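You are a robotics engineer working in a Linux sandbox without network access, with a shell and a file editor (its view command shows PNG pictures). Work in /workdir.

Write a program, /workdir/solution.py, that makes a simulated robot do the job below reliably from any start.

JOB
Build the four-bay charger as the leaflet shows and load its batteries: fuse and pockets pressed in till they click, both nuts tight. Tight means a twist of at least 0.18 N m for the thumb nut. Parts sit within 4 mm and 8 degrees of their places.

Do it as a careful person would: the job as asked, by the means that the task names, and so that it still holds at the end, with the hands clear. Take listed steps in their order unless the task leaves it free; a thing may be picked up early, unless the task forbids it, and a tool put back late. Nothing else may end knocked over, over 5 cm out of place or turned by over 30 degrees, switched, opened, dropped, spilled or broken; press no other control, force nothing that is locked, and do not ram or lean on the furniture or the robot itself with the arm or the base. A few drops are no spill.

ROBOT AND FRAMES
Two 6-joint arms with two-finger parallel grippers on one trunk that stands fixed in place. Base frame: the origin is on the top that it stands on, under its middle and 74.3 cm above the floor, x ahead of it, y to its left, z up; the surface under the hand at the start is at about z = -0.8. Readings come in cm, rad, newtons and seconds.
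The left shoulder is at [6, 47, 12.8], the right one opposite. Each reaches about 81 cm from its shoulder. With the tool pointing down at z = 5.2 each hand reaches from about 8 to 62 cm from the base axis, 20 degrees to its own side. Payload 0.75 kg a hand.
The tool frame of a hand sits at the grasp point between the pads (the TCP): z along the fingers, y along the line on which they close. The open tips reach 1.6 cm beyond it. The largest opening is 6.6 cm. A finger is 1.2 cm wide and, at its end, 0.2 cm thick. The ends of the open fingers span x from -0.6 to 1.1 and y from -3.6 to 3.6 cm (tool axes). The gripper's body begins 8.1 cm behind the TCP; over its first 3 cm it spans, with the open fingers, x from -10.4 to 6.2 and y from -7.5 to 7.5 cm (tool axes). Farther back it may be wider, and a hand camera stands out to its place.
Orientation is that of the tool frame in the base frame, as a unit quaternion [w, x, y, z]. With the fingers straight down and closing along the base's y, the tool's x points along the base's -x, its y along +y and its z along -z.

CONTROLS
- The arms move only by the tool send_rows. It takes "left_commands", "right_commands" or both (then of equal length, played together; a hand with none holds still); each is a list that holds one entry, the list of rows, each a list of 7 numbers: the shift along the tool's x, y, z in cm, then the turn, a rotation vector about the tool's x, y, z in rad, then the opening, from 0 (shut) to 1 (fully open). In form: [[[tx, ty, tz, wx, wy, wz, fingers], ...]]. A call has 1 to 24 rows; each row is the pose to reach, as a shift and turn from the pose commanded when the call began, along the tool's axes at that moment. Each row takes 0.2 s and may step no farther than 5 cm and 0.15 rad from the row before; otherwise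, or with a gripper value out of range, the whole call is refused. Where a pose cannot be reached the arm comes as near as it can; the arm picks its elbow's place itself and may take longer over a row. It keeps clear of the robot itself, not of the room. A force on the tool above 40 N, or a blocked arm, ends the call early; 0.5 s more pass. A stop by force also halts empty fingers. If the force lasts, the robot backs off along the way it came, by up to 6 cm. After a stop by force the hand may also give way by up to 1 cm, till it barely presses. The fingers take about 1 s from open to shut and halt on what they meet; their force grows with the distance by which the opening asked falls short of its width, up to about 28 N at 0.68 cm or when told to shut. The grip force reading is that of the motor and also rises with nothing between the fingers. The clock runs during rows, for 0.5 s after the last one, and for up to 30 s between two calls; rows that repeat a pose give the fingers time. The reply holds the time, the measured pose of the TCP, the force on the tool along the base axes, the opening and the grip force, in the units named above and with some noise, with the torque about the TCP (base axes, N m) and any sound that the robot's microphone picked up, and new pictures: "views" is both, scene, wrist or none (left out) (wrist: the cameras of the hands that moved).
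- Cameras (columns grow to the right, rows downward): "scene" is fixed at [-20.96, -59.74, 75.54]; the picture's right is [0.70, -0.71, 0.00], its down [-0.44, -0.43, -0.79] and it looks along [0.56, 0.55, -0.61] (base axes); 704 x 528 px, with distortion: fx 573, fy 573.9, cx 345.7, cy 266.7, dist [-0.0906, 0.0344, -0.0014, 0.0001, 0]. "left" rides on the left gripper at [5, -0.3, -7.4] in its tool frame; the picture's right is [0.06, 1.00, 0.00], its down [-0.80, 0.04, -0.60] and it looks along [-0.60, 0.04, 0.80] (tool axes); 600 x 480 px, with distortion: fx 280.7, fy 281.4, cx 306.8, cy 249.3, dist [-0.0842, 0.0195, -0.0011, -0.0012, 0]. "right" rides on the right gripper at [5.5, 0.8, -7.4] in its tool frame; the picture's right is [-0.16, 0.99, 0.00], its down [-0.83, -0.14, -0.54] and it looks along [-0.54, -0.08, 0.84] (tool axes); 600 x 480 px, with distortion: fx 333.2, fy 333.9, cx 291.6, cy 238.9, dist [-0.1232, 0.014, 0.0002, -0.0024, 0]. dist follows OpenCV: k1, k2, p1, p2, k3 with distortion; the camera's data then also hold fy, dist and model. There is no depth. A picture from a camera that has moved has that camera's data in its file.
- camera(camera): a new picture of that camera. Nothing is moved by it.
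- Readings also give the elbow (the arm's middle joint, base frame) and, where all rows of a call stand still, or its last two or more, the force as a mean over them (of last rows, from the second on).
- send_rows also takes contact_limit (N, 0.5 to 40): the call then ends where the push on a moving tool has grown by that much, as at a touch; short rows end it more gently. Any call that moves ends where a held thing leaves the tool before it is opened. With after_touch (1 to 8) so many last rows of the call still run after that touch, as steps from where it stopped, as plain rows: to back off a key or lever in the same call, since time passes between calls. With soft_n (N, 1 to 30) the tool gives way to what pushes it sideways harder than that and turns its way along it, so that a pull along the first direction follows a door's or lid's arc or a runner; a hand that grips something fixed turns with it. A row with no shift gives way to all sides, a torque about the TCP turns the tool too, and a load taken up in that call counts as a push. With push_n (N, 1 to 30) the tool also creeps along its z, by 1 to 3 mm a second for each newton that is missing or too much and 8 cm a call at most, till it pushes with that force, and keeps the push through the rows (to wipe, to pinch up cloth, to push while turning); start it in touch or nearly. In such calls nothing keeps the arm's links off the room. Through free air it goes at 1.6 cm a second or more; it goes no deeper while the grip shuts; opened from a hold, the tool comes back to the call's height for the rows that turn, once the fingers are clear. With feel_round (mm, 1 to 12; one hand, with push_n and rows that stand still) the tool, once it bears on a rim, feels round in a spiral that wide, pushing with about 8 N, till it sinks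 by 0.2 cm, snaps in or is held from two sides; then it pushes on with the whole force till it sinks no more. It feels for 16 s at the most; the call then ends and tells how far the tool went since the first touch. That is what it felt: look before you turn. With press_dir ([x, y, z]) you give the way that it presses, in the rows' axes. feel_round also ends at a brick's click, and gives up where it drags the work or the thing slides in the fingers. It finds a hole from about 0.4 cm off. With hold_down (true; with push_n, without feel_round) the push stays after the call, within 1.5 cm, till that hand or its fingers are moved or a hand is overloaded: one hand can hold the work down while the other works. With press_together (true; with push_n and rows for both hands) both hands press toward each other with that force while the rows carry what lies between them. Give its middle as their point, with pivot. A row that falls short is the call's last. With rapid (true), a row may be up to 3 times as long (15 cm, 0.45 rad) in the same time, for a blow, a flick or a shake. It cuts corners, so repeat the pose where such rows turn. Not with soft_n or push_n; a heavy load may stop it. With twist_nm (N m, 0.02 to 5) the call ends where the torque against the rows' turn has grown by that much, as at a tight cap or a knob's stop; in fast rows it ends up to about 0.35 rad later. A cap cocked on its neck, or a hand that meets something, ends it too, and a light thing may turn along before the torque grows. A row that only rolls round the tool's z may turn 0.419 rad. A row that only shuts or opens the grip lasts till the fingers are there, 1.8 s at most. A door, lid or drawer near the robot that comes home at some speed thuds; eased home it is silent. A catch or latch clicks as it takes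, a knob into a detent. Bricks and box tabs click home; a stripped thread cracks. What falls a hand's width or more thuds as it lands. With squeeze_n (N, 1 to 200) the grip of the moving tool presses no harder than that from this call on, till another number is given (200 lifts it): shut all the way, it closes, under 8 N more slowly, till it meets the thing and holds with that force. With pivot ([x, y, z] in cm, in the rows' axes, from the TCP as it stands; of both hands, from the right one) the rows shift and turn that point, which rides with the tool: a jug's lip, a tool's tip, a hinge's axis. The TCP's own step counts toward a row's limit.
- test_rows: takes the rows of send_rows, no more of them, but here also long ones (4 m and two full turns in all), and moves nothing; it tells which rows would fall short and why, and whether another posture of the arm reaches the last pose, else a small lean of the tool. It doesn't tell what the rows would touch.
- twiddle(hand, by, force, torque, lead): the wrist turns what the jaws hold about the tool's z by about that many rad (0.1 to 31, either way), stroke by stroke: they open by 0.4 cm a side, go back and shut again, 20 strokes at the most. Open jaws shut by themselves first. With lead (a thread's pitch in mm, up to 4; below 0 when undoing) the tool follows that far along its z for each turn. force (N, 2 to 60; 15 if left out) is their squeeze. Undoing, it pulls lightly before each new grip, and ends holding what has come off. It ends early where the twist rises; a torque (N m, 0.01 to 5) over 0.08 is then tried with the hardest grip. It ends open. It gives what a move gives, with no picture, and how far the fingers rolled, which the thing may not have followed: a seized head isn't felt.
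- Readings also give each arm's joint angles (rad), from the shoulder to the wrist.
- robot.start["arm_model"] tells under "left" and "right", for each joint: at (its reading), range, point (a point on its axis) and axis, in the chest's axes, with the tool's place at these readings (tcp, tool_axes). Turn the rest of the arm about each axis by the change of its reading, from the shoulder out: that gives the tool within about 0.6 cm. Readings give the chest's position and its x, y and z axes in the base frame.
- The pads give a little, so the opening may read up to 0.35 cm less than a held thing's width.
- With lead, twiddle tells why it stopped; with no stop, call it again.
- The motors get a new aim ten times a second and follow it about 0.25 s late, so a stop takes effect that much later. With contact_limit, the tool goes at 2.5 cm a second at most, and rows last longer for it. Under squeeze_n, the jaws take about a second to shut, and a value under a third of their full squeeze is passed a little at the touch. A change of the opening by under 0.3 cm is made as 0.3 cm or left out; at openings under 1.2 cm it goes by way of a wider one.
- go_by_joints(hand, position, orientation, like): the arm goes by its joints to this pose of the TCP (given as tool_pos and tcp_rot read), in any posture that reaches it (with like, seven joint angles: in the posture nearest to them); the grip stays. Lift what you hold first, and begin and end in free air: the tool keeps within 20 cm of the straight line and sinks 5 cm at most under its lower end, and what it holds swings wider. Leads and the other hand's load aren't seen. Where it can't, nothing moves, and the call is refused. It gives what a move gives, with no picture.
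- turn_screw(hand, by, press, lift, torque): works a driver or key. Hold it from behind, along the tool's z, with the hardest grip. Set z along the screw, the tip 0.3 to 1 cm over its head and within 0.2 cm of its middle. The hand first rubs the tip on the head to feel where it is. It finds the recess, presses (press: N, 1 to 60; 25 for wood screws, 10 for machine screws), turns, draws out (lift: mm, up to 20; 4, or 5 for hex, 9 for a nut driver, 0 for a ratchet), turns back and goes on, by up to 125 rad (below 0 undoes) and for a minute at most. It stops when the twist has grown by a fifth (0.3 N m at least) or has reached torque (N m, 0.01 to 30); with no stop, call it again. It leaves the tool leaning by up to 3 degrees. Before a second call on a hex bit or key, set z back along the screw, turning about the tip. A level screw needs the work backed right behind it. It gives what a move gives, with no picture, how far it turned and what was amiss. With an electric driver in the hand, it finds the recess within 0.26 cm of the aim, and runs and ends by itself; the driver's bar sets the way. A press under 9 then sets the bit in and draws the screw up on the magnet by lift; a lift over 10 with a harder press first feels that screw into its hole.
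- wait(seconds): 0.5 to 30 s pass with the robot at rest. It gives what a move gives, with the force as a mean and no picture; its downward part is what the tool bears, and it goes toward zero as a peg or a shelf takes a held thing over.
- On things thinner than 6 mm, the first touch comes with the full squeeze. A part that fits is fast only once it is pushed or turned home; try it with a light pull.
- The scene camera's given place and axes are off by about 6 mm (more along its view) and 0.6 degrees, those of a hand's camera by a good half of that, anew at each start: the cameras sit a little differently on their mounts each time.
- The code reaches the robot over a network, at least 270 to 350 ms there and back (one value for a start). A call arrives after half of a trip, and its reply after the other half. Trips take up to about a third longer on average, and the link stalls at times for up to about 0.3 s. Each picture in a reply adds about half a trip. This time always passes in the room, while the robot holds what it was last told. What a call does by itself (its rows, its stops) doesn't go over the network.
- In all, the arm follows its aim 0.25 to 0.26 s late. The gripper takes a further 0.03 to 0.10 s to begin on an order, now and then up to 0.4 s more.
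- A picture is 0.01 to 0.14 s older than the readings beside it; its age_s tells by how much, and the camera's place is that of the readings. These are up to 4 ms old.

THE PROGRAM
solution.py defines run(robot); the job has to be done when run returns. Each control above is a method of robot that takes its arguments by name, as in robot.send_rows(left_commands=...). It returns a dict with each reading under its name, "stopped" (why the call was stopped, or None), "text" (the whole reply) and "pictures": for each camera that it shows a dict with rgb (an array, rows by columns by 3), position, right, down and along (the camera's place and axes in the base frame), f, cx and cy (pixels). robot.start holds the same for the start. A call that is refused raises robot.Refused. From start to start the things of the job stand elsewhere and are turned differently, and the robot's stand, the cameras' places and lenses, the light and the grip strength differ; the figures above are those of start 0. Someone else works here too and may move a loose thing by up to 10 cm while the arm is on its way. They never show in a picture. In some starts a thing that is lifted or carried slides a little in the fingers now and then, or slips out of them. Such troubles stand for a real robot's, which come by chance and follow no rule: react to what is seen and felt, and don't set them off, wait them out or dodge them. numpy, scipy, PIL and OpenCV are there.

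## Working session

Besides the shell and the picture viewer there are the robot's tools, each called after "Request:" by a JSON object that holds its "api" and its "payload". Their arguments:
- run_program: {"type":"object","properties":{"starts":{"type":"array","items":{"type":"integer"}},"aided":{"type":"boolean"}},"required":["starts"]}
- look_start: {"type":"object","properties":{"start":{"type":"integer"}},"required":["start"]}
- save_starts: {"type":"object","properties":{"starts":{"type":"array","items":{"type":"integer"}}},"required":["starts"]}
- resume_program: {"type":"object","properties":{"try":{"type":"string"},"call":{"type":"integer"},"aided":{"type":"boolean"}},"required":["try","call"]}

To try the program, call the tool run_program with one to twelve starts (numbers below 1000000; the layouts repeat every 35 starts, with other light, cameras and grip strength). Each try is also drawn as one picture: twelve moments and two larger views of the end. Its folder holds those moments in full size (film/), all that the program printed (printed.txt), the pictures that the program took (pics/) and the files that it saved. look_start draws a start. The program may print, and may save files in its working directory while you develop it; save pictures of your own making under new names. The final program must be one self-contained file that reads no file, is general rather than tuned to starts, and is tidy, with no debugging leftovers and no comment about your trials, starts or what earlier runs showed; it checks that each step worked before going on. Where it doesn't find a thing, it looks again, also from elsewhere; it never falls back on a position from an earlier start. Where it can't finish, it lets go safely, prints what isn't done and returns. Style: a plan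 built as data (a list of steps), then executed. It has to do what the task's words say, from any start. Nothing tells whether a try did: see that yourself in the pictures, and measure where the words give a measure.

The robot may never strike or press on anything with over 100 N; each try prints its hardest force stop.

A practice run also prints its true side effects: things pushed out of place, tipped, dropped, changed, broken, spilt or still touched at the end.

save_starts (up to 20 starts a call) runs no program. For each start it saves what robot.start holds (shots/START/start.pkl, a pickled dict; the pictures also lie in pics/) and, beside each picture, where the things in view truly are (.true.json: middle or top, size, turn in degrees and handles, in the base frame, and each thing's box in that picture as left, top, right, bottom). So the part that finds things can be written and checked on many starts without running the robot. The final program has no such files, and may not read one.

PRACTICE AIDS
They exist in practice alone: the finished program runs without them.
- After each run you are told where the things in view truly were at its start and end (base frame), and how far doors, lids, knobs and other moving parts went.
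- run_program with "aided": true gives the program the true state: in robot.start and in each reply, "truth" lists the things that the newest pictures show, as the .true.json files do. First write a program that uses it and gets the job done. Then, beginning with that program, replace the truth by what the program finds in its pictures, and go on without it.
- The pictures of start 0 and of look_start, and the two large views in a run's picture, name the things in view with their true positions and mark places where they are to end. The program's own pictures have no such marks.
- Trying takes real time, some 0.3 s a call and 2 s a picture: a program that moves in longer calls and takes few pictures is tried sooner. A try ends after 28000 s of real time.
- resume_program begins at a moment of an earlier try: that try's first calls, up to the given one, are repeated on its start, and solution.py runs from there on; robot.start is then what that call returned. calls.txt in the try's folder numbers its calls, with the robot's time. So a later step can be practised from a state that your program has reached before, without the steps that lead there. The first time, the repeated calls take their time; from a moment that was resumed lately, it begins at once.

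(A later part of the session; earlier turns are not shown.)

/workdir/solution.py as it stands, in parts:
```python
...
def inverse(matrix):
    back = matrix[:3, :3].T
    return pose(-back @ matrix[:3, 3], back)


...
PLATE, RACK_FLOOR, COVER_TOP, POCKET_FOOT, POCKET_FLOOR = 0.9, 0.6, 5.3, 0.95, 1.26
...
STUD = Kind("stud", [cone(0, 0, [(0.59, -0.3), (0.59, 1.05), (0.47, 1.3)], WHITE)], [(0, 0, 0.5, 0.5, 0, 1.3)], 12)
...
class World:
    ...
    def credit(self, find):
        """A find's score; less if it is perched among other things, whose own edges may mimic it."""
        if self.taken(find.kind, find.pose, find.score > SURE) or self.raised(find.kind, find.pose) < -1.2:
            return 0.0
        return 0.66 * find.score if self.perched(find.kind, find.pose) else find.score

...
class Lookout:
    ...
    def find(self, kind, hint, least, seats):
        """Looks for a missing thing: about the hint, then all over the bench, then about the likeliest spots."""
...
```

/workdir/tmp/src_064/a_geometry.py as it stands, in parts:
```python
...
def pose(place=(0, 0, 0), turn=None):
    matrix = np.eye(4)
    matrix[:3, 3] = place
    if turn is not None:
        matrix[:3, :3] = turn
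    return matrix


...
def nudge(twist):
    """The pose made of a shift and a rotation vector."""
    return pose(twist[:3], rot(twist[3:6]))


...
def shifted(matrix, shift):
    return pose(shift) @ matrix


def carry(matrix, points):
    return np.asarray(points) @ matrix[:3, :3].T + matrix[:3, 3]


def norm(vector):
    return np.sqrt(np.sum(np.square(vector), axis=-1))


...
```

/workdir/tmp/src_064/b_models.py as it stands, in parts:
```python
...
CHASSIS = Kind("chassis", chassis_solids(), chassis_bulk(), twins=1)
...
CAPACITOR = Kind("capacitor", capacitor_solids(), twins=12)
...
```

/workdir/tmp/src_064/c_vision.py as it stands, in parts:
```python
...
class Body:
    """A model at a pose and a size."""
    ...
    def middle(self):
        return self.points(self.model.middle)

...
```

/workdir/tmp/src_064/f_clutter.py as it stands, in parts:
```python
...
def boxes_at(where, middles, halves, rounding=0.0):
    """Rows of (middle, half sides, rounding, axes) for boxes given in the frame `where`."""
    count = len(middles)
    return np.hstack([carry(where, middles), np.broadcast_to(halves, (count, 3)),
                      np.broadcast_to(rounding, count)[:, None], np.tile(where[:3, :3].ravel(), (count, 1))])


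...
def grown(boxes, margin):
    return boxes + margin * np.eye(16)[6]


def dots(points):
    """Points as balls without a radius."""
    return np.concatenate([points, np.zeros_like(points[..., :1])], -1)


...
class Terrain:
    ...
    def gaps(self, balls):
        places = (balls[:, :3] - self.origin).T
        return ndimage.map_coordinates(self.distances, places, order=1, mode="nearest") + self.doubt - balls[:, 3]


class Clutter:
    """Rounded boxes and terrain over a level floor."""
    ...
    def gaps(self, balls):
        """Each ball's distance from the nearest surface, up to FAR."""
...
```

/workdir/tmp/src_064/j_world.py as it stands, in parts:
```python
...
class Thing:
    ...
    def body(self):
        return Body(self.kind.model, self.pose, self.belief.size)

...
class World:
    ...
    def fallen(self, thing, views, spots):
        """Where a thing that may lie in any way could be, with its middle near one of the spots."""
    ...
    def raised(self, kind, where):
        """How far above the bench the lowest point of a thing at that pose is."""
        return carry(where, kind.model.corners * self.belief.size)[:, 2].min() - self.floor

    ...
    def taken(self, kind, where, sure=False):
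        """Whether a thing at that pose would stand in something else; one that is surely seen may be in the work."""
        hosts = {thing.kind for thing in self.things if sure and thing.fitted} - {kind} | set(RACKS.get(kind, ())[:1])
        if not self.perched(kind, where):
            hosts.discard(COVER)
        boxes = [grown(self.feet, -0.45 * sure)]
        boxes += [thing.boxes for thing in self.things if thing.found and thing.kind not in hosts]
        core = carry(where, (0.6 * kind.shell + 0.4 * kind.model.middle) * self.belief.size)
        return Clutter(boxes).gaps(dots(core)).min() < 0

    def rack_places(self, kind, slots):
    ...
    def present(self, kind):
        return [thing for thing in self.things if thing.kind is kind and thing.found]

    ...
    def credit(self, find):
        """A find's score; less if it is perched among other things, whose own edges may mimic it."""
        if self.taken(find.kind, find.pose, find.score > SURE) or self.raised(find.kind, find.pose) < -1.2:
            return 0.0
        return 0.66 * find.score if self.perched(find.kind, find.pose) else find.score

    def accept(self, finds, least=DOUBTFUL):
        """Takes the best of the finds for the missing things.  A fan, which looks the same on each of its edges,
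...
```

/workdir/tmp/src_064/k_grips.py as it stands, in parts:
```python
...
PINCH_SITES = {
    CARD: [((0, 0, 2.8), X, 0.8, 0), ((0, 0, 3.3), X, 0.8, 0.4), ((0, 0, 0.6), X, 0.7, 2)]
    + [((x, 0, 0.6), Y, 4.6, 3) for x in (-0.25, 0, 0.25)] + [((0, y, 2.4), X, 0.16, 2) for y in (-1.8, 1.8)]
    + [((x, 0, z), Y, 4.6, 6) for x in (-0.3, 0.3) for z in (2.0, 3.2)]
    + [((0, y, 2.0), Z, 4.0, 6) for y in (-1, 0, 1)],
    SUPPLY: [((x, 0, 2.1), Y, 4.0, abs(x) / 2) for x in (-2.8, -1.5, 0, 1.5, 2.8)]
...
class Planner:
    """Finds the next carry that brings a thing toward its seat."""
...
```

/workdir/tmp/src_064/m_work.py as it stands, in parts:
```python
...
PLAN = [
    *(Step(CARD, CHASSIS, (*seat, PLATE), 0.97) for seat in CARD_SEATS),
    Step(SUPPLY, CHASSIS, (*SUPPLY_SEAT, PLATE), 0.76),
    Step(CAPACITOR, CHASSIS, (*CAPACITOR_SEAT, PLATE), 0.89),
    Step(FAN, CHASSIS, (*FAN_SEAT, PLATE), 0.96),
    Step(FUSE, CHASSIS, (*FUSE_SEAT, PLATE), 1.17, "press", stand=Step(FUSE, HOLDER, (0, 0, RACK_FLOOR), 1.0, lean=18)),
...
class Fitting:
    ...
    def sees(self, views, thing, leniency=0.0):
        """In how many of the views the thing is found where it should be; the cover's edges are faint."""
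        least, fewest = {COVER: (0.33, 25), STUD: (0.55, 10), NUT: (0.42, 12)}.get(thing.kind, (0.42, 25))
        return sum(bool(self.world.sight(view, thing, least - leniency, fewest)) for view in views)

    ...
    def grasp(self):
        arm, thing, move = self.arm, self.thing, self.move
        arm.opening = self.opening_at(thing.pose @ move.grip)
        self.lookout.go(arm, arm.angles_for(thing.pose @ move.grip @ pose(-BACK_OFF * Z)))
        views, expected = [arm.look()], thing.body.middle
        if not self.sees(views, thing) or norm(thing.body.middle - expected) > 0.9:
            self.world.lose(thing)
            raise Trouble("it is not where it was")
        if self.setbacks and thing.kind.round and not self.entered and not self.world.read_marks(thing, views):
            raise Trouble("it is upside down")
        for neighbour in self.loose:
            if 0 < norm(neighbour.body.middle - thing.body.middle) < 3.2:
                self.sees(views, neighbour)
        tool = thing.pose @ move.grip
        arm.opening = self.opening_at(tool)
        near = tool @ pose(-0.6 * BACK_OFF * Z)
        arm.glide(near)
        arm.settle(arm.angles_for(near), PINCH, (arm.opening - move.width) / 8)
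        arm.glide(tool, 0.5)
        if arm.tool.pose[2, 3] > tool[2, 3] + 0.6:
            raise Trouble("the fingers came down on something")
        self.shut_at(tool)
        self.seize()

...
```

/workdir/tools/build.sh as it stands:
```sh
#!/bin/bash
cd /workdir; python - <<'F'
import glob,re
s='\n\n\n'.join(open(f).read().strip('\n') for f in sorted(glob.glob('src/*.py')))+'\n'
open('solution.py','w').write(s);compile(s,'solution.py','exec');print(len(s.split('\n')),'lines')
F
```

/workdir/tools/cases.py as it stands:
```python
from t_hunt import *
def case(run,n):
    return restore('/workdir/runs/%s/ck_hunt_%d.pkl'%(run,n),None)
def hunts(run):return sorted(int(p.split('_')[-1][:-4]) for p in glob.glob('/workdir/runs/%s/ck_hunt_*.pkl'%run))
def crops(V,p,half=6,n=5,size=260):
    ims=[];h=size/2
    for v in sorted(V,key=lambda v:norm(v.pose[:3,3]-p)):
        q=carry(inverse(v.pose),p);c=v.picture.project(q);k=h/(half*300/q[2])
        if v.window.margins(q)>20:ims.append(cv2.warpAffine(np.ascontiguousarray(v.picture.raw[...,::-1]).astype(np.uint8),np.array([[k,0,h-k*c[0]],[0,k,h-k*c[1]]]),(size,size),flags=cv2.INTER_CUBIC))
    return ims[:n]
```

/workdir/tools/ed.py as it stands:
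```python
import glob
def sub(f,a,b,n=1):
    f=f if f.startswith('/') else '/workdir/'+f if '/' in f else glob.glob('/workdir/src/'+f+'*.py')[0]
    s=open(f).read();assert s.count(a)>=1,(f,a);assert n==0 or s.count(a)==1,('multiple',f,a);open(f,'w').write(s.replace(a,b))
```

```bash
cd /workdir/tools; python3 - <<'F'
from ed import sub
sub('j_','''        boxes = [grown(self.feet, -0.45 * sure)]
        boxes += [thing.boxes for thing in self.things if thing.found and thing.kind not in hosts]
        core = carry(where, (0.6 * kind.shell + 0.4 * kind.model.middle) * self.belief.size)
        return Clutter(boxes).gaps(dots(core)).min() < 0
''','''        size, middle = self.belief.size, kind.model.middle
        plate = boxes_at(shifted(self.chassis.pose, -0.3 * Z), CHASSIS.middles[:1] * size, CHASSIS.halves[:1] * size)
        boxes = [grown(self.feet, -0.45 * sure)]
        boxes += [thing.boxes for thing in self.things if thing.found and thing.kind not in hosts]
        core, shell = (carry(where, (middle + share * (kind.shell - middle)) * size) for share in (0.6 - 0.2 * sure, 1))
        return Clutter(boxes).gaps(dots(core)).min() < 0 or Clutter([plate]).gaps(dots(shell)).min() < -0.1
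''')
sub('m_','''        if not self.sees(views, thing) or norm(thing.body.middle - expected) > 0.9:
''','''        leniency = 0.04 * np.clip(self.misses - 1, 0, 3) * self.lodged
        if not self.sees(views, thing, leniency) or norm(thing.body.middle - expected) > 0.9:
''')
F
cat > /tmp/t.py <<'F'
import os,time
from cases import *
for spec in os.environ['C'].split():
    s,n=spec.split(':');t0=time.time()
    W,t,V,spots,T=case('064_start'+s,int(n))
    finds=W.fallen(t,V,spots)
    print(spec,t.kind.name,'plate',CHASSIS.middles[0],CHASSIS.halves[0])
    for f in finds:print('  ',round(f.score,2),round(W.credit(f),2),Body(f.kind.model,f.pose,W.belief.size).middle.round(1),'raised',round(W.raised(f.kind,f.pose),2))
    try:print('   truth',str(T)[:0],[ (d.get('name'),d.get('middle',d.get('top'))) for d in T if t.kind.name.split()[-1] in d.get('name','')])
    except Exception as e:print('   T',str(T)[:300])
    print('   own pose taken (must be True):',[bool(W.taken(o.kind,o.pose@nudge(np.array([.25,.25,.2,.05,0,.05])),True)) for o in W.present(t.kind)])
    print('   seats free:',[not W.taken(st.kind,W.chassis.pose@pose(np.array(st.seat)*W.belief.size),True) for st in PLAN[:9]])
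    W.accept(finds,0.42);W.terrain.doubt=0.6
    if t.found:
        print('   grips',np.isfinite(Planner(W,t,askew=True).taking).sum())
        if t.kind is CAPACITOR:
            old=PINCH_SITES[CAPACITOR]
            for extra in ([((0,0,0.9),X,2.0,4)],[((0,0,0.4),X,2.0,4)],[((0,0,3.1),X,2.0,4)]):
                PINCH_SITES[CAPACITOR]=extra
                print('   with',extra[0][0],np.isfinite(Planner(W,t,askew=True).taking).sum())
            PINCH_SITES[CAPACITOR]=old
    print('   ',round(time.time()-t0),'s')
F
export OMP_NUM_THREADS=1
(C="102:211 104:319" timeout 100 python3 - < /tmp/t.py > /tmp/o1 2>&1 &  C="142:408 144:399" timeout 100 python3 - < /tmp/t.py > /tmp/o2 2>&1; wait); cat /tmp/o1 /tmp/o2
```

```text
102:211 card plate [0.   0.   0.45] [10.5   7.5   0.45]
   0.6 0.4 [ 18.7 -14.1   2.3] raised 1.61
   0.6 0.4 [ 18.7 -14.1   2.3] raised 1.6
   0.61 0.4 [ 18.7 -14.1   2.3] raised 1.61
   0.6 0.4 [ 18.7 -14.1   2.3] raised 1.6
   0.61 0.4 [ 18.7 -14.1   2.3] raised 1.63
   truth  [('circuit card', None), ('circuit card', None), ('circuit card', None), ('circuit card', None), ('circuit card', None), ('circuit card', None), ('circuit card', None), ('circuit card', None), ('circuit card', None), ('circuit card', None), ('circuit card', None), ('circuit card', None), ('circuit card', None), ('circuit card', None), ('circuit card', None), ('circuit card', None), ('circuit card', None), ('circuit card', None), ('circuit card', None), ('circuit card', None), ('circuit card', None), ('circuit card', None), ('circuit card', None), ('circuit card', None)]
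   own pose taken (must be True): [True, True, True]
   seats free: [False, False, True, True, True, True, True, True, True]
   grips 334
    15 s
104:319 capacitor plate [0.   0.   0.45] [10.5   7.5   0.45]
   0.41 0.27 [28.8 -6.1  2.2] raised 0.99
   0.4 0.0 [28.9 -6.1  2.1] raised 0.97
   0.42 0.28 [28.9 -6.1  2.2] raised 0.97
   0.41 0.0 [28.9 -6.1  2.2] raised 0.98
   0.4 0.26 [28.9 -6.1  2.1] raised 0.97
   truth  [('capacitor', None), ('capacitor', None), ('capacitor', None), ('capacitor', None), ('capacitor', None), ('capacitor', None)]
   own pose taken (must be True): []
   seats free: [False, False, False, False, False, True, True, True, True]
    12 s
142:408 card plate [0.   0.   0.45] [10.5   7.5   0.45]
   0.59 0.39 [28.8 -4.   2.5] raised 0.8
   0.58 0.58 [28.8 -4.1  2.5] raised 0.78
   0.58 0.39 [28.7 -4.   2.5] raised 0.83
   0.58 0.38 [28.8 -4.1  2.5] raised 0.8
   0.58 0.58 [28.8 -4.   2.5] raised 0.77
   truth  [('circuit card', None), ('circuit card', None), ('circuit card', None), ('circuit card', None), ('circuit card', None), ('circuit card', None), ('circuit card', None), ('circuit card', None), ('circuit card', None), ('circuit card', None), ('circuit card', None), ('circuit card', None), ('circuit card', None), ('circuit card', None), ('circuit card', None), ('circuit card', None), ('circuit card', None), ('circuit card', None), ('circuit card', None), ('circuit card', None), ('circuit card', None), ('circuit card', None), ('circuit card', None), ('circuit card', None)]
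   own pose taken (must be True): [True, True, True]
   seats free: [False, False, False, True, True, True, True, True, True]
   grips 86
    15 s
144:399 capacitor plate [0.   0.   0.45] [10.5   7.5   0.45]
   0.41 0.41 [25.6  3.1  1.2] raised 0.73
   0.39 0.39 [25.6  3.1  1.1] raised 0.66
   0.4 0.0 [25.6  3.1  1.1] raised 0.69
   0.41 0.27 [25.5  3.2  1.1] raised 1.03
   0.43 0.43 [25.6  3.1  1.1] raised 0.7
   truth  [('capacitor', None), ('capacitor', None), ('capacitor', None), ('capacitor', None), ('capacitor', None), ('capacitor', None)]
   own pose taken (must be True): []
   seats free: [False, False, False, False, False, True, True, True, True]
   grips 0
   with (0, 0, 0.9) 0
   with (0, 0, 0.4) 0
   with (0, 0, 3.1) 0
    13 s
```

```bash
cd /workdir; ls -ld --time-style=+%H:%M runs/05[3-9]_start* runs/06*_start* | awk '{split($7,a,"_"); k=a[1]; if(!(k in f))f[k]=$6; n[k]++} END{for(k in f)print k,f[k],n[k]}' | sort; ls -l --time-style=+%H:%M tmp/solution_05*.py runs/057_start32/calls.txt runs/054_start*/calls.txt runs/063_start96/calls.txt runs/064_start102/calls.txt | awk '{print $6,$7}' | uniq -w5; df -h /workdir | tail -1
```

```text
runs/053 19:20 12
runs/054 19:20 12
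runs/055 19:20 5
runs/056 19:21 12
runs/057 19:21 12
runs/058 19:21 1
runs/059 19:21 1
runs/060 19:21 1
runs/061 19:21 1
runs/062 19:21 12
runs/063 20:14 8
runs/064 22:01 12
runs/065 05:19 1
00:00 runs/054_start20/calls.txt
12:43 tmp/solution_054.py
16:09 tmp/solution_057.py
/dev/vda        252G   33G   49G  40% /
```

```bash
cd /workdir/tools; python3 - <<'F'
from ed import sub
sub('j_','''        size, middle = self.belief.size, kind.model.middle
        plate = boxes_at(shifted(self.chassis.pose, -0.3 * Z), CHASSIS.middles[:1] * size, CHASSIS.halves[:1] * size)
''','')
sub('j_','''        core, shell = (carry(where, (middle + share * (kind.shell - middle)) * size) for share in (0.6 - 0.2 * sure, 1))
        return Clutter(boxes).gaps(dots(core)).min() < 0 or Clutter([plate]).gaps(dots(shell)).min() < -0.1
''','''        core = kind.model.middle + (0.4 if sure else 0.6) * (kind.shell - kind.model.middle)
        return Clutter(boxes).gaps(dots(carry(where, core * self.belief.size))).min() < 0

    def sunk(self, kind, where):
        """Whether a thing at that pose would reach into the bench, or through the chassis's plate."""
        shell = carry(inverse(self.chassis.pose) @ where, kind.shell * self.belief.size) / self.belief.size
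        over_plate = (np.abs(shell) < CHASSIS.halves[0] - 1)[:, :2].all(1)
        return self.raised(kind, where) < -1.2 or (shell[over_plate, 2] < PLATE / 2).any()
''')
sub('j_','''or self.raised(find.kind, find.pose) < -1.2:''','''or self.sunk(find.kind, find.pose):''')
F
cat > /tmp/t.py <<'F'
import os,time
from cases import *
for spec in os.environ['C'].split():
    s,n=spec.split(':');t0=time.time()
    W,t,V,spots,T=case('064_start'+s,int(n))
    for f in W.fallen(t,V,spots):print(spec,round(f.score,2),round(W.credit(f),2),Body(f.kind.model,f.pose,W.belief.size).middle.round(1),'raised',round(W.raised(f.kind,f.pose),2),'sunk',W.sunk(f.kind,f.pose),flush=True)
    print('  known things called sunk:',[o.kind.name for o in W.things if o.found and o.kind not in (CHASSIS,STUD) and W.sunk(o.kind,o.pose)],flush=True)
F
export OMP_NUM_THREADS=1
(C="102:282 142:408" timeout 35 python3 - < /tmp/t.py > /tmp/o1 2>&1 &  C="102:297 102:267" timeout 35 python3 - < /tmp/t.py > /tmp/o2 2>&1; wait); cat /tmp/o1 /tmp/o2
./build.sh; cd ..; awk 'length>120' solution.py | wc -l; grep -nE "open\(|pickle|truth|/workdir|DROP|imwrite|TODO" solution.py; head -30 solution.py; python3 -c "import solution; print(len(solution.PLAN))"; cp solution.py tmp/solution_066.py
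```

```text
102:282 0.62 0.41 [ 18.7 -14.1   2.4] raised 1.67 sunk False
102:282 0.62 0.41 [ 18.7 -14.1   2.4] raised 1.67 sunk False
102:282 0.62 0.41 [ 18.7 -14.1   2.4] raised 1.67 sunk False
102:282 0.62 0.41 [ 18.7 -14.1   2.4] raised 1.67 sunk False
102:282 0.62 0.41 [ 18.7 -14.1   2.4] raised 1.67 sunk False
  known things called sunk: []
142:408 0.59 0.39 [28.8 -4.   2.5] raised 0.8 sunk False
142:408 0.58 0.58 [28.8 -4.1  2.5] raised 0.78 sunk False
142:408 0.58 0.39 [28.7 -4.   2.5] raised 0.83 sunk False
142:408 0.58 0.38 [28.8 -4.1  2.5] raised 0.8 sunk False
142:408 0.58 0.58 [28.8 -4.   2.5] raised 0.77 sunk False
  known things called sunk: []
102:297 0.0 0.0 [34.2  7.8  1.2] raised 0.37 sunk False
102:297 0.0 0.0 [33.3  7.   1. ] raised 0.32 sunk False
102:297 0.0 0.0 [ 28.  -10.4   0.1] raised -0.12 sunk True
102:297 0.52 0.0 [ 28.  -12.4  -0.3] raised -0.85 sunk True
102:297 0.0 0.0 [44.  -5.5 -0. ] raised -0.16 sunk False
  known things called sunk: []
102:267 0.56 0.37 [ 18.7 -14.1   2.5] raised 1.73 sunk False
102:267 0.55 0.37 [ 18.7 -14.1   2.5] raised 1.74 sunk False
102:267 0.56 0.37 [ 18.7 -14.1   2.5] raised 1.72 sunk False
102:267 0.55 0.37 [ 18.7 -14.1   2.5] raised 1.73 sunk False
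102:267 0.56 0.37 [ 18.7 -14.1   2.5] raised 1.72 sunk False
  known things called sunk: []
3138 lines
0
"""Builds the four-bay charger and loads its batteries.

The hand cameras find the parts by fitting solid models to their pictures.  One
Kalman filter holds the parts' poses and the errors of both arms.  Each step of
PLAN fetches a part, sets it down for a new grip where it has to be turned over
or is out of reach, puts it into its seat and checks that it sits there.
"""
import functools
import itertools
import math
import re
from dataclasses import dataclass

import cv2
import numpy as np
from scipy import ndimage
from scipy.sparse.csgraph import dijkstra
from scipy.spatial import ConvexHull
from scipy.spatial.transform import Rotation

# --------------------------------------------------------------------------
# Poses (4 x 4 matrices; lengths in cm, angles in rad)
# --------------------------------------------------------------------------

DEG, QUARTER = math.pi / 180, math.pi / 2
X, Y, Z = np.eye(3)
FACES_DOWN = [0 * X, QUARTER * X, -QUARTER * X, QUARTER * Y, -QUARTER * Y, math.pi * X]    # a turn for each side


def rot(vector):
19
```

Request:
{"api": "run_program", "payload": {"starts": [129,130,131,132], "aided": false}}

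```text
start 129: the program ran to its end; ended at 2478 s after 1228 calls; force stops 0; side effects: none; picture: runs/066_start129/film.png
truly, at the start (base frame, cm): charger chassis middle [32.3, -9.1, 3.6], turned -102.0 degrees; power supply middle [26.6, 10.9, 1.6], turned -137.0 degrees; circuit card middle [47.1, -1.9, 2.5], turned 82.0 degrees; circuit card middle [46.7, -7.2, 2.5], turned 76.0 degrees; circuit card middle [46.1, -9.3, 2.5], turned 81.0 degrees; circuit card middle [45.6, -13.0, 2.5], turned -98.0 degrees; cooling fan middle [28.3, -22.7, 1.9], turned -83.0 degrees; capacitor middle [42.9, -16.7, 1.6], turned -132.0 degrees; charger cover middle [43.7, 29.4, 3.8], turned -102.0 degrees; training pack middle [27.1, -36.4, 4.3], turned 97.0 degrees; training pack middle [31.8, -35.8, 4.3], turned 97.0 degrees; training pack middle [36.5, -35.2, 4.3], turned 97.0 degrees; training pack middle [41.2, -34.6, 4.3], turned -85.0 degrees; fuse middle [18.0, -7.1, 0.3], turned -110.0 degrees; thumb nut middle [21.2, -33.3, 0.6], turned -36.0 degrees; thumb nut middle [46.8, -36.2, 0.6], turned -75.0 degrees
truly, at the end (base frame, cm): charger chassis middle [32.2, -9.2, 3.6], turned -103.0 degrees; charger cover middle [32.1, -9.2, 4.6], turned 77.0 degrees; training pack middle [37.9, -6.1, 10.3], turned -102.0 degrees; training pack middle [28.3, -4.0, 10.3], turned -103.0 degrees; training pack middle [36.0, -14.4, 10.3], turned -102.0 degrees; training pack middle [26.5, -12.2, 10.3], turned -103.0 degrees; thumb nut middle [30.2, -18.0, 6.9], turned -97.0 degrees; thumb nut middle [34.2, -0.3, 6.9], turned -155.0 degrees; battery pocket middle [37.8, -6.2, 7.1], turned 78.0 degrees; battery pocket middle [35.9, -14.4, 7.1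], turned 78.0 degrees; battery pocket middle [28.3, -4.0, 7.1], turned 78.0 degrees; battery pocket middle [26.5, -12.3, 7.1], turned 77.0 degrees; knurled collar middle [34.1, -52.3, 0.5], turned 51.0 degrees; battery holder middle [34.1, -35.5, 1.0], turned 7.0 degrees; loading coil middle [46.4, -57.1, 2.3], turned 102.0 degrees; cross hub middle [19.6, -53.9, 0.7], turned -35.0 degrees
The nut: it is not to be found.
The pocket: the fingers did not get hold of it.
The charger is built and loaded.

start 130: the program ran to its end; ended at 2880 s after 1343 calls; force stops 0; side effects: none; picture: runs/066_start130/film.png
truly, at the start (base frame, cm): charger chassis middle [31.2, -4.7, 3.6], turned -88.0 degrees; power supply middle [27.7, -39.9, 1.6], turned -11.0 degrees; circuit card middle [44.5, 3.4, 2.5], turned 97.0 degrees; circuit card middle [44.9, -0.3, 2.5], turned 97.0 degrees; circuit card middle [45.2, -2.4, 2.5], turned 92.0 degrees; circuit card middle [46.5, -6.3, 2.5], turned 95.0 degrees; cooling fan middle [30.9, -46.4, 1.9], turned 177.0 degrees; capacitor middle [31.7, -19.9, 1.6], turned -95.0 degrees; charger cover middle [41.9, 35.4, 3.8], turned 12.0 degrees; training pack middle [40.4, -35.6, 4.3], turned 91.0 degrees; training pack middle [45.2, -35.5, 4.3], turned 91.0 degrees; training pack middle [50.0, -35.4, 4.3], turned 91.0 degrees; training pack middle [54.7, -35.2, 4.3], turned 91.0 degrees; fuse middle [39.0, -45.1, 0.3], turned 107.0 degrees; thumb nut middle [21.0, -27.8, 0.6], turned 74.0 degrees; thumb nut middle [28.1, -28.6, 0.6], turned -134.0 degrees
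truly, at the end (base frame, cm): charger chassis middle [31.0, -4.8, 3.6], turned -89.0 degrees; charger cover middle [30.9, -4.9, 4.6], turned 91.0 degrees; training pack middle [35.7, -0.5, 10.3], turned -90.0 degrees; training pack middle [25.9, -0.7, 10.3], turned -89.0 degrees; training pack middle [35.8, -9.0, 10.3], turned -90.0 degrees; training pack middle [26.0, -9.2, 10.3], turned -90.0 degrees; thumb nut middle [30.8, 4.3, 6.9], turned -156.0 degrees; thumb nut middle [31.1, -13.9, 6.9], turned -102.0 degrees; battery pocket middle [35.7, -0.5, 7.1], turned 91.0 degrees; battery pocket middle [26.0, -0.7, 7.1], turned 91.0 degrees; battery pocket middle [35.9, -9.0, 7.1], turned 91.0 degrees; battery pocket middle [26.1, -9.2, 7.1], turned 91.0 degrees; knurled collar middle [42.5, -51.8, 0.5], turned 66.0 degrees; loading coil middle [49.0, -49.9, 2.2], turned 103.0 degrees; cross hub middle [25.0, -58.2, 0.7], turned -70.0 degrees; battery holder middle [47.5, -35.4, 1.0], turned 2.0 degrees
The capacitor: it slipped in the fingers.
The cover: it is not where it was.
The cover: it slipped in the fingers.
The pocket: it is not to be seen in the fingers.
The charger is built and loaded.

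start 131: the program ran to its end; ended at 2404 s after 1164 calls; force stops 0; side effects: none; picture: runs/066_start131/film.png
truly, at the start (base frame, cm): charger chassis middle [18.1, 2.1, 2.7], turned 101.0 degrees; power supply middle [0.2, -23.6, 0.8], turned -71.0 degrees; circuit card middle [33.5, -4.7, 1.6], turned 78.0 degrees; circuit card middle [32.7, -8.0, 1.6], turned 76.0 degrees; circuit card middle [32.0, -11.3, 1.6], turned 78.0 degrees; circuit card middle [31.2, -14.7, 1.6], turned 78.0 degrees; cooling fan middle [19.1, -11.2, 1.1], turned 95.0 degrees; capacitor middle [16.5, -20.1, 0.8], turned -120.0 degrees; charger cover middle [35.2, 24.7, 2.8], turned -85.0 degrees; training pack middle [24.7, -34.6, 3.2], turned 98.0 degrees; training pack middle [29.0, -33.9, 3.2], turned 98.0 degrees; training pack middle [33.3, -33.3, 3.2], turned 98.0 degrees; training pack middle [37.6, -32.7, 3.2], turned 98.0 degrees; fuse middle [44.2, -30.4, -0.4], turned -13.0 degrees; thumb nut middle [29.3, 5.0, -0.1], turned 20.0 degrees; thumb nut middle [40.7, -21.5, -0.1], turned -56.0 degrees
truly, at the end (base frame, cm): charger chassis middle [17.8, 2.2, 2.7], turned 101.0 degrees; charger cover middle [17.8, 2.2, 3.6], turned 101.0 degrees; training pack middle [22.9, -0.7, 8.7], turned 102.0 degrees; training pack middle [14.2, -2.4, 8.7], turned 101.0 degrees; training pack middle [12.7, 5.2, 8.7], turned 101.0 degrees; training pack middle [21.3, 6.9, 8.7], turned 102.0 degrees; thumb nut middle [16.1, 10.4, 5.7], turned -21.0 degrees; thumb nut middle [19.4, -6.0, 5.7], turned -82.0 degrees; battery pocket middle [22.9, -0.7, 5.8], turned -79.0 degrees; battery pocket middle [12.6, 5.2, 5.8], turned 102.0 degrees; battery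 pocket middle [21.4, 6.9, 5.8], turned 101.0 degrees; battery pocket middle [14.1, -2.4, 5.8], turned 101.0 degrees; loading coil middle [33.9, -54.9, 1.8], turned 133.0 degrees; knurled collar middle [28.7, -47.3, -0.1], turned 59.0 degrees; battery holder middle [31.2, -33.6, 0.2], turned 8.0 degrees; insulator middle [38.5, -56.9, 0.1], turned -42.0 degrees
The charger is built and loaded.

start 132: the program ran to its end; ended at 2317 s after 1173 calls; force stops 0; side effects: none; picture: runs/066_start132/film.png
truly, at the start (base frame, cm): charger chassis middle [24.2, -11.3, 3.3], turned 77.0 degrees; power supply middle [52.2, -36.4, 1.3], turned 107.0 degrees; circuit card middle [41.0, 0.1, 2.2], turned 75.0 degrees; circuit card middle [39.6, -4.8, 2.2], turned 79.0 degrees; circuit card middle [38.1, -8.2, 2.2], turned 75.0 degrees; circuit card middle [38.1, -10.7, 2.2], turned 75.0 degrees; capacitor middle [19.2, -25.4, 1.3], turned 81.0 degrees; charger cover middle [44.7, 23.4, 3.5], turned -82.0 degrees; training pack middle [26.5, -35.7, 4.0], turned 74.0 degrees; training pack middle [31.1, -37.1, 4.0], turned 74.0 degrees; training pack middle [35.7, -38.4, 4.0], turned 74.0 degrees; training pack middle [40.2, -39.8, 4.0], turned 74.0 degrees; fuse middle [29.2, -46.3, 0.0], turned -149.0 degrees; thumb nut middle [37.2, 8.3, 0.3], turned -81.0 degrees; thumb nut middle [47.9, -12.6, 0.3], turned -153.0 degrees; battery pocket middle [31.3, 17.4, 0.7], turned 35.0 degrees
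truly, at the end (base frame, cm): charger chassis middle [24.1, -11.2, 3.3], turned 78.0 degrees; charger cover middle [24.2, -11.3, 4.3], turned -102.0 degrees; training pack middle [28.0, -16.5, 10.0], turned 78.0 degrees; training pack middle [18.6, -14.4, 10.0], turned 78.0 degrees; training pack middle [20.2, -6.1, 10.0], turned 78.0 degrees; training pack middle [29.8, -8.1, 10.0], turned 78.0 degrees; thumb nut middle [26.1, -2.3, 6.6], turned -167.0 degrees; battery pocket middle [20.3, -6.1, 6.8], turned 78.0 degrees; battery pocket middle [18.5, -14.4, 6.8], turned -102.0 degrees; battery pocket middle [29.9, -8.1, 6.8], turned 78.0 degrees; battery pocket middle [28.1, -16.5, 6.8], turned 78.0 degrees; loading coil middle [38.4, -50.7, 2.1], turned 47.0 degrees; battery holder middle [33.4, -37.8, 0.6], turned -16.0 degrees; knurled collar middle [29.7, -52.1, 0.2], turned 66.0 degrees; insulator middle [39.6, -62.2, 0.4], turned -59.0 degrees; clamp disc middle [29.1, -62.9, 0.2], turned -78.0 degrees
The capacitor: it is not where it was.
The charger is built and loaded.
```

```bash
cd /workdir; cmp solution.py tmp/solution_066.py && echo same; rm -rf tmp/src_066; cp -r src tmp/src_066; ls runs/066_start132 runs/066_start132/film
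```

```text
same
runs/066_start132:
calls.txt
film
film.png
pics
printed.txt
solution.py

runs/066_start132/film:
00_0s.png
01_53s.png
02_107s.png
03_221s.png
04_347s.png
05_551s.png
06_806s.png
07_996s.png
08_1227s.png
09_1594s.png
10_1972s.png
11_2317s.png
```

View /workdir/runs/066_start132/film.png

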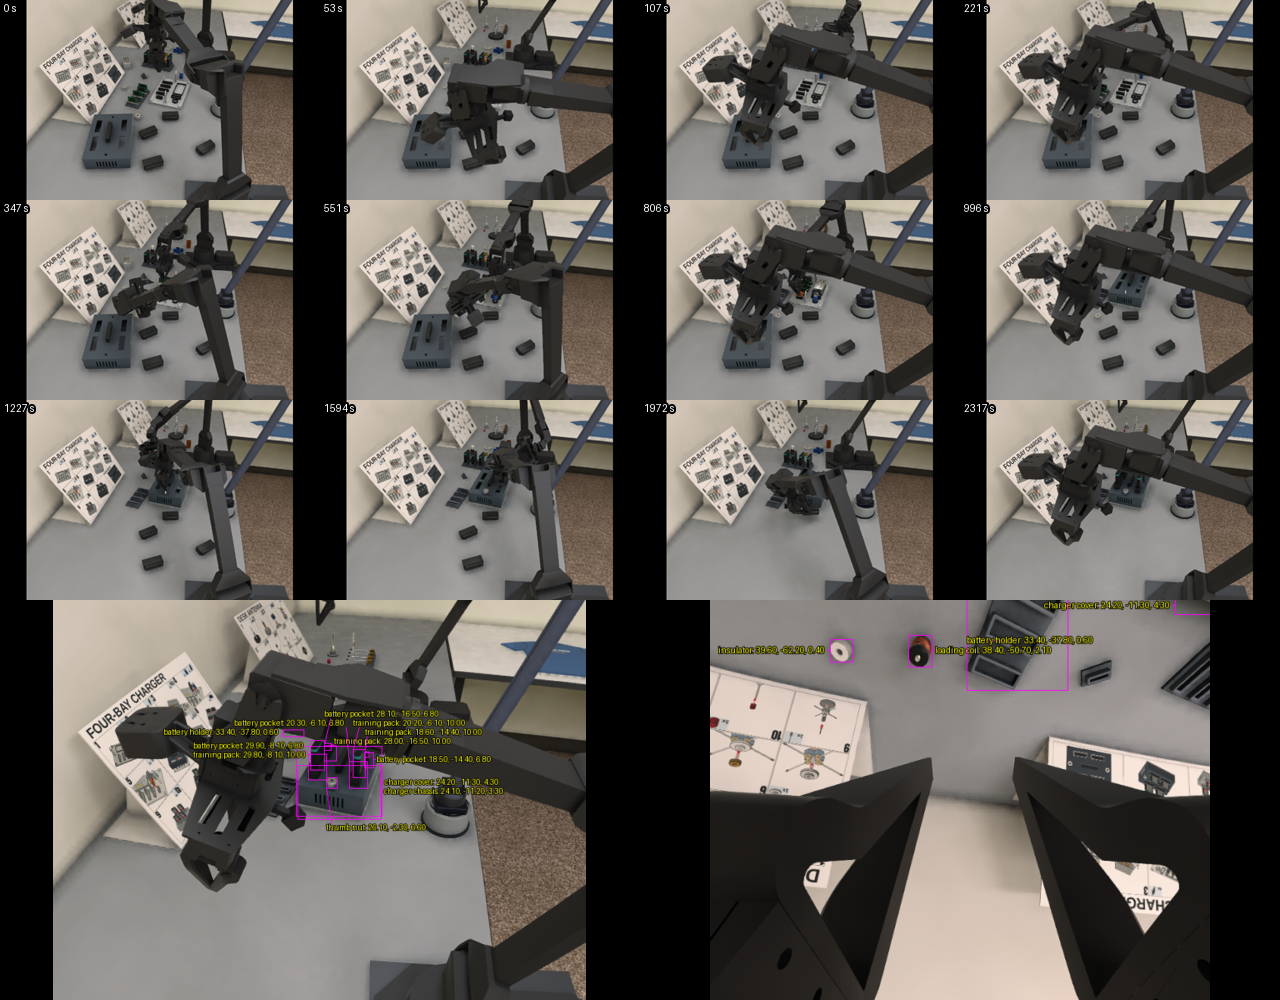

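View /workdir/runs/066_start130/film.png

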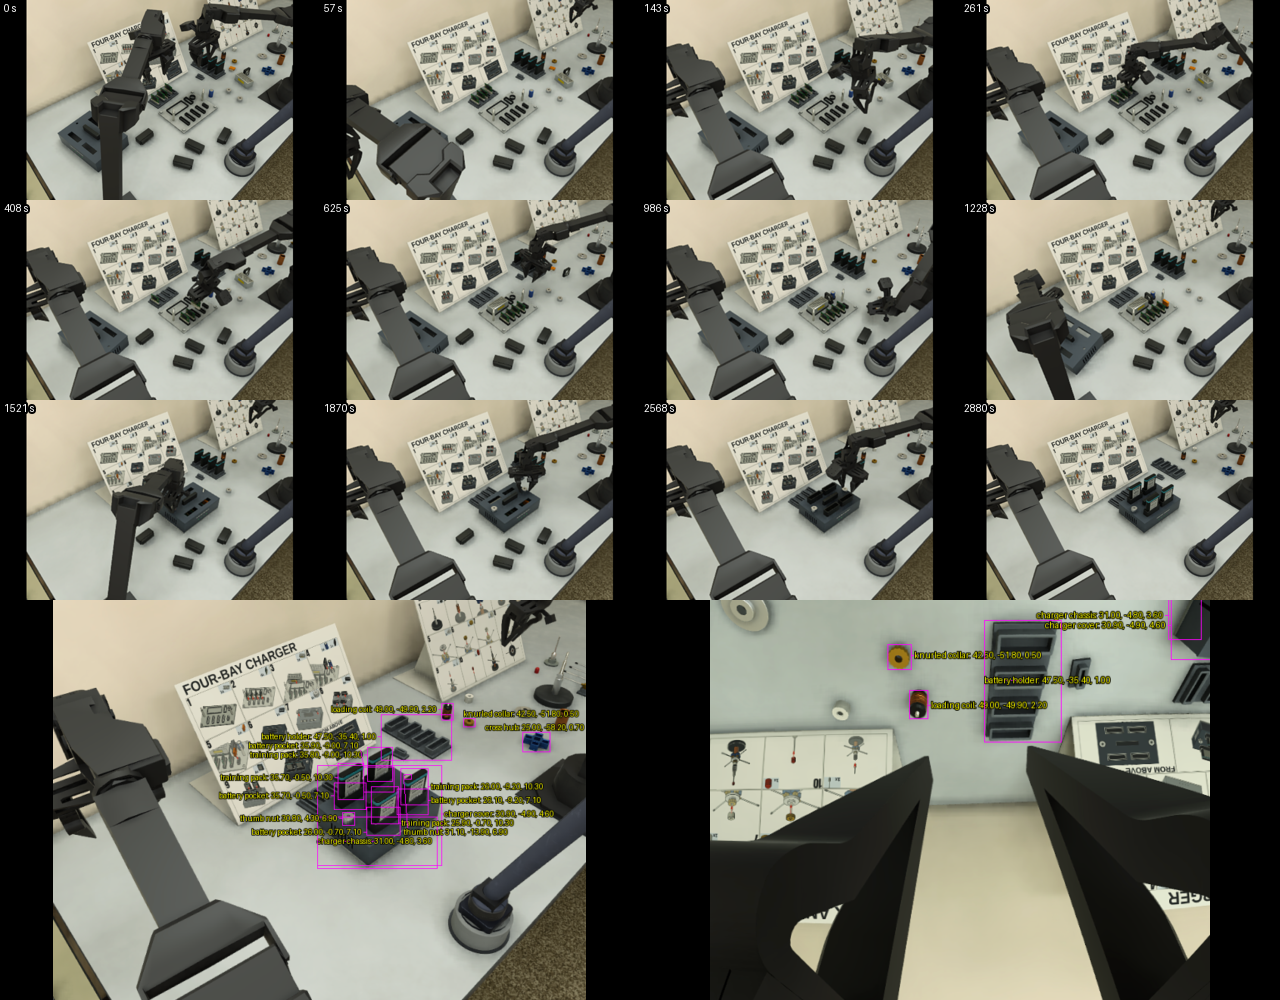

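```bash
cd /workdir; ls -l --time-style=+%H:%M runs/066_start132/calls.txt; ls runs/066_start132/pics | tail -8; ls runs/066_start132/pics | wc -l; cat tools/tr.py tools/stub.sh; cat tools/shots.py
```

```text
-rw-r--r-- 1 agent agent 25790 00:00 runs/066_start132/calls.txt
978_left.json
978_left.png
984_left.json
984_left.png
987_left.json
987_left.png
998_left.json
998_left.png
600
"""dev only: logging hooks and a driver with checkpoints"""
from x import *
import dev,traceback
IMS=[];ROB=[None];LOG=open('log.txt','w')
def log(*a):print('%4d'%ROB[0].n,*a,file=LOG,flush=True)
SAID=['']
def say(*a):
    log('!!',*a)
    if isinstance(sys.exc_info()[1],FAULTS[1:]):traceback.print_exc(-3,LOG)
    if a!=SAID[0]:print(ROB[0].n,*a)
    SAID[0]=a
dev.print=say;Fitting.TRIES=20
def hook(cls,name,after=None,before=None):
    g=getattr(cls,name)
    def w(s,*a,**k):
        b=before(s,*a,**k) if before else None
        r=g(s,*a,**k)
        if after:after(s,r,b,*a,**k)
        return r
    setattr(cls,name,w)
LAST=[None];_fit=dev.fit
def fit2(*a,**k):LAST[:]=[_fit(*a,**k),a];return LAST[0]
MODELS={id(v.model):k for k,v in vars(dev).items() if isinstance(v,Kind)};MODELS.update({id(m):k for k,m in FINGERS.items()});SIG=open('sights.pkl','wb')
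pb=lambda b:(MODELS[id(b.model)],b.pose,b.size)
dev.fit=fit2
NAMES={'chassis':'charger chassis','cover':'charger cover','card':'circuit card','fan':'cooling fan','nut':'thumb nut','pack':'training pack','pocket':'battery pocket'}
def truth(t):
    T=[x for x in ROB[0].last.get('truth',[])+(TR[:-60:-1] if isinstance(t,_T) else []) if x['name']==NAMES.get(t.kind.name,t.kind.name)]
    if not T:return ''
    m=t.body.middle;x=min(T,key=lambda x:norm(m-x['centre']));return '' if norm(m-x['centre'])>6 else 'T%s t%d'%((10*(m-x['centre'])).round().astype(int),x.get('tilt',0))
def a_sight(s,r,b,view,t,*a):
    if not s.terrain:return
    F=LAST[0];log('   sight',view.arm.side[0],t.kind.name,'ok' if r else 'FAIL','%.2f n%d s%.1f'%(F.match,F.points,F.strain),f(between(b,t.frame.local.value)),truth(t))
    A=LAST[1];pickle.dump((ROB[0].n,view.k,pb(A[1]),A[2],[pb(x) for x in A[3]]),SIG);SIG.flush()
    cv2.imwrite('o_%04d_%s_%s.jpg'%(ROB[0].n,view.arm.side[0],t.kind.name[:4]),overlay(view.picture,[F.body],view.fingers,1,False))
TR=[];hook(Arm,'look',lambda s,r,b:(setattr(r,'k',ROB[0].k),TR.extend(ROB[0].last.get('truth',[]))))
hook(World,'sight',a_sight,lambda s,v,t,*a:t.frame.local.value)
hook(Arm,'read',lambda s,r,b,o:setattr(s,'force',np.array(o[s.side+'_ft_force'])))
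def part(s):return '%s F%s w%.2f'%(f(between(s.target,s.thing.pose)),s.arm.force.round().astype(int),s.arm.width)
tl=lambda P:round(angle(P[:3,2],-Z)/DEG)
hook(Fitting,'choose',lambda s,r,b:log('CARRY',s.step.kind.name,s.arm.side,'final' if s.move.final else 'via %s'%s.move.target[:2,3].round(),'from',s.thing.pose[:2,3].round(),'tilt',tl(s.thing.pose@s.move.grip),tl(s.target@s.move.grip),'w%.2f cost %.1f'%(s.move.width,s.move.cost)))
hook(Fitting,'grasp',lambda s,r,b:log('  grasp',f(between(s.thing.pose@s.move.grip,s.arm.tool.pose)),'w%.2f'%s.arm.width))
for n in('insert','lower','press','screw','check'):hook(Fitting,n,lambda s,r,b,n=n:log('  '+n,part(s)))
hook(Fitting,'views',None,lambda s:log('   z %.2f'%s.arm.tool.pose[2,3],s.arm.force,s.rig.other(s.arm).force) if sys._getframe(2).f_code.co_name=='lift' else 0)
hook(Fitting,'release',None,lambda s,*a:log('  release',part(s)))
CUR=[None]
hook(Fitting,'choose',None,lambda s:CUR.__setitem__(0,s))
hook(World,'calibrate',lambda s,r,b,*a:s.terrain and log('  work seen in',len(r),truth(s.work)))
class _T:pass
def ft(x,s):t=_T();t.kind=x.kind;t.body=Body(x.kind.model,x.pose,s);return '%.2f %s %s %s'%(x.score,t.body.middle.round(),x.pose[2,:3].round(1),truth(t))
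hook(World,'accept',lambda s,r,b,F,*a:s.terrain and log('  search',' | '.join(ft(x,s.belief.size) for x in sorted(F,key=lambda x:-x.score)[:2])))
def b_fallen(s,t,V,spots):save((s,t,V,spots.astype(np.float32),TR[-100:]),ROB[0],'hunt')
hook(World,'fallen',None,b_fallen)
hook(World,'study',lambda s,r,b,t,*a:log('  study',r,part(CUR[0]) if CUR[0] and CUR[0].thing is t and CUR[0].move else t.kind.name,truth(t)))
def cur():return part(CUR[0]) if CUR[0] and CUR[0].arm and CUR[0].arm.held else ''
hook(Arm,'dip',lambda s,r,b,p,d,*a:log('   dip %.2f'%d,*a,cur()))
hook(Arm,'settle',lambda s,r,b,g,p,t:log('   settle',ROB[0].n-b,'%.3f'%s.astray(g,p)),lambda s,*a:ROB[0].n)
hook(Arm,'bear',lambda s,r,b,F,A,**k:log('   push',F,k,cur()))
for n in('lay_down','drag','insist'):hook(Fitting,n,None,lambda s,n=n:log('  '+n.upper()))
def a_call(s,r,b,c,**k):
    e=extra(r) if c not in('camera','test_rows') else ''
    if e:log('   >>',c,e)
hook(Rig,'call',a_call)
def begin(robot,ck=None):
    R=ROB[0]=Rec(robot)
    if ck:
        L,k=restore(glob.glob('/workdir/runs/'+ck+'_*.pkl')[0],R)
    else:
        L,k=Lookout(World(Rig(R))),0;L.survey();save((L,0),R,'0');log('size %.3f missing'%L.rig.belief.size,[t.kind.name for t in L.world.things if not t.found])
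    return R,L,k
DROP=[0];RNG=np.random.default_rng();_play=Arm.play
def play2(s,aims,**k):
    if DROP[0] and s.held and sys._getframe(1).f_code.co_name=='travel' and RNG.random()<(.8 if norm((s.chain.tool(aims[-1])[:3,3]-CUR[0].seat[:3,3])[:2])<6 else .1):
        DROP[0]=0;_play(s,aims[:RNG.integers(max(1,len(aims)//2),len(aims)+1)]);log('DROP',s.held.kind.name,s.held.body.middle.round());s.set_opening(min(s.width+.6,6.6));s.set_opening(0)
    return _play(s,aims,**k)
Arm.play=play2
def rev(L):
    B=[t.pose.copy() for t in L.world.things];L.review()
    log('!! REVIEWED',[(t.kind.name,f(between(nearest_twin(t,b),t.pose)) if t.found else 'lost') for t,b in zip(L.world.things,B) if not t.found or norm(between(nearest_twin(t,b),t.pose)*(1,1,1,3,3,3))>.3])
def drive(robot,ck=None,until=99,drops=0,rv=0):
    RV=RNG.integers(1,17) if RNG.random()<rv else -1
    t0=time.process_time();R,L,k=begin(robot,ck)
    for i in range(k,min(len(PLAN),until)):
        DROP[0]=RNG.random()<drops*(.6 if i<4 or i==8 else 1.3 if i<8 else .8)
        if i==RV:rev(L)
        log('STEP',i);CUR[0]=Fitting(L,PLAN[i])
        try:CUR[0].run()
        except Trouble as e:
            print('REVIEW at step',i,e)
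            try:tidy_up(L,CUR[0]);rev(L);CUR[0]=Fitting(L,PLAN[i]);CUR[0].TRIES=7;CUR[0].run()
            except FAULTS as e:
                print('GAVE UP at step',i,e)
                if i==8 or any(a.held for a in L.rig.arms):break
        except Exception:traceback.print_exc(-3,sys.stdout);break
        save((L,i+1),R,str(i+1))
    else:print('DONE')
    tidy_up(L,CUR[0])
    print('cpu %.0f'%(time.process_time()-t0))
def tn():return [(t['name'][-5:],t['foot_top_z'][0],t['yaw']) for t in ROB[0].camera(camera=CUR[0].arm.side).get('truth',[]) if t['name'] in('thumb nut','charger chassis') and t['centre'][2]>3] if NUTLOG else ''
NUTLOG=0
hook(Fitting,'tighten',lambda s,r,b,*a:log('  tighten %.2f'%r,b,tn()),lambda s,*a:tn())
hook(Arm,'roll',lambda s,r,b,t,**k:k and log('   roll %.1f'%t,'tw %.2f'%s.twist,s.force.round(),s.width,f(between(CUR[0].seat@CUR[0].move.grip,s.tool.pose)),tn()))

def adopt(robot,done):
    """survey in the middle of a built run, with the first `done` steps taken as fitted"""
    robot.start["pictures"]={s:robot.camera(camera=s)["pictures"][s] for s in("left","right")};P=robot.start["pictures"];robot.start.update(robot.wait(seconds=.5));robot.start["pictures"]=P
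    R=ROB[0]=Rec(robot);L=Lookout(World(Rig(R)));W=L.world;ps=W.place_studs
    def put():
        ps()
        for s in PLAN[:done]:
            F=Fitting(L,s);t=W.missing(s.kind)[0];t.frame.put(F.base.frame,F.seat,spread(0.05,0.5));t.found=t.fitted=t.fast=True
    W.place_studs=put;L.survey();del W.place_studs
    F=CUR[0]=Fitting(L,PLAN[done])
    if not F.loose:L.find(F.step.kind,W.chassis.body.middle,DOUBTFUL,[])
    save((L,done),R,str(done));return R,L
#!/bin/bash
# usage: stub.sh 'python args for tr.drive'
cat > /workdir/solution.py <<F
import os;os.environ['OMP_NUM_THREADS']='1'
import sys;sys.path.insert(0,'/workdir/tools')
import tr
def run(robot):tr.drive(robot,$1)
F
"""python shots.py RUN x y z half call.. : crops about a base point from camera calls"""
from rp import *
run=sys.argv[1];p=np.array(sys.argv[2:5],float);h=float(sys.argv[5]);want=[int(a) for a in sys.argv[6:]];ims=[]
L,_,R=start(run,0)
for n,m,k,o in R.L:
    if isinstance(o,str):continue
    if m!='camera':
        if 'left_joint angles' in o:[a.read(o) for a in L.rig.arms]
        continue
    if n in want or len(want)==2 and want[0]<=n<=want[1]:
        a=L.rig.arms[k['camera']=='right'];im=rec.unpack(o)['pictures'][k['camera']]['rgb'];q=carry(inverse(a.camera.pose),p);c=a.lens.project(q);r=h*300/q[2]
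        if q[2]>2 and 0<c[0]<600 and 0<c[1]<480:
            s=150/r;im=cv2.warpAffine(np.ascontiguousarray(im[...,::-1]),np.array([[s,0,150-s*c[0]],[0,s,150-s*c[1]]]),(300,300),flags=cv2.INTER_CUBIC);cv2.putText(im,str(n),(3,14),0,.5,(0,0,255));ims.append(im)
ims=ims[:8];ims+=[ims[0]*0]*(-len(ims)%4*(len(ims)>4));cv2.imwrite('/workdir/tmp/a.png',np.vstack([np.hstack(ims[i:i+4]) for i in range(0,len(ims),4)]))
```

```bash
cd /workdir; for s in 129 130 131 132; do echo "$s snaps: $(grep -ci snap runs/066_start$s/calls.txt)"; done; head -c 600 runs/066_start132/calls.txt; echo; for s in "102 172 181" "142 370 379" "104 278 287" "144 374 383"; do set -- $s; echo "== $1"; sed -n "$2,$3p" runs/064_start$1/calls.txt | cut -c1-130; done
```

```text
129 snaps: 0
130 snaps: 0
131 snaps: 0
132 snaps: 0
1 0.9 s go_by_joints
2 3.9 s send_rows
3 5.1 s go_by_joints
4 7.4 s send_rows
5 7.7 s camera
6 10.6 s send_rows
7 10.9 s camera
8 16.6 s send_rows
9 16.9 s camera
10 19.7 s send_rows
11 20.1 s camera
12 23.1 s send_rows
13 23.4 s camera
14 26.8 s send_rows
15 27.1 s camera
16 32.6 s send_rows
17 35.6 s send_rows
18 36.0 s camera
19 39.2 s send_rows
20 39.5 s camera
21 41.9 s send_rows
22 42.2 s camera
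23 48.1 s send_rows
24 49.3 s send_rows
25 49.6 s camera
26 50.9 s go_by_joints
27 52.9 s send_rows
28 53.3 s camera
29 57.5 s send_rows
30 57.8 s camera
31 61.2 s send_rows
32 61.6 s camera
33 6
== 102
172 365.7 s send_rows
173 367.3 s send_rows
174 369.6 s send_rows
175 370.6 s send_rows
176 372.0 s send_rows
177 373.9 s send_rows
178 376.5 s send_rows
179 377.6 s go_by_joints
180 379.5 s send_rows
181 379.8 s camera
== 142
370 818.8 s camera
371 820.3 s go_by_joints
372 823.1 s send_rows
373 824.1 s send_rows
374 825.6 s send_rows
375 827.0 s send_rows
376 829.7 s send_rows
377 830.8 s go_by_joints
378 833.0 s send_rows
379 833.4 s camera
== 104
278 567.1 s camera
279 571.3 s send_rows
280 573.9 s send_rows
281 575.0 s send_rows
282 576.4 s send_rows
283 578.1 s send_rows
284 580.7 s send_rows
285 581.9 s go_by_joints
286 587.6 s send_rows
287 589.6 s send_rows
== 144
374 819.3 s send_rows
375 825.0 s send_rows
376 829.4 s send_rows
377 830.5 s send_rows
378 832.0 s send_rows
379 833.7 s send_rows
380 836.4 s send_rows
381 837.5 s go_by_joints
382 843.3 s send_rows
383 844.5 s send_rows
```

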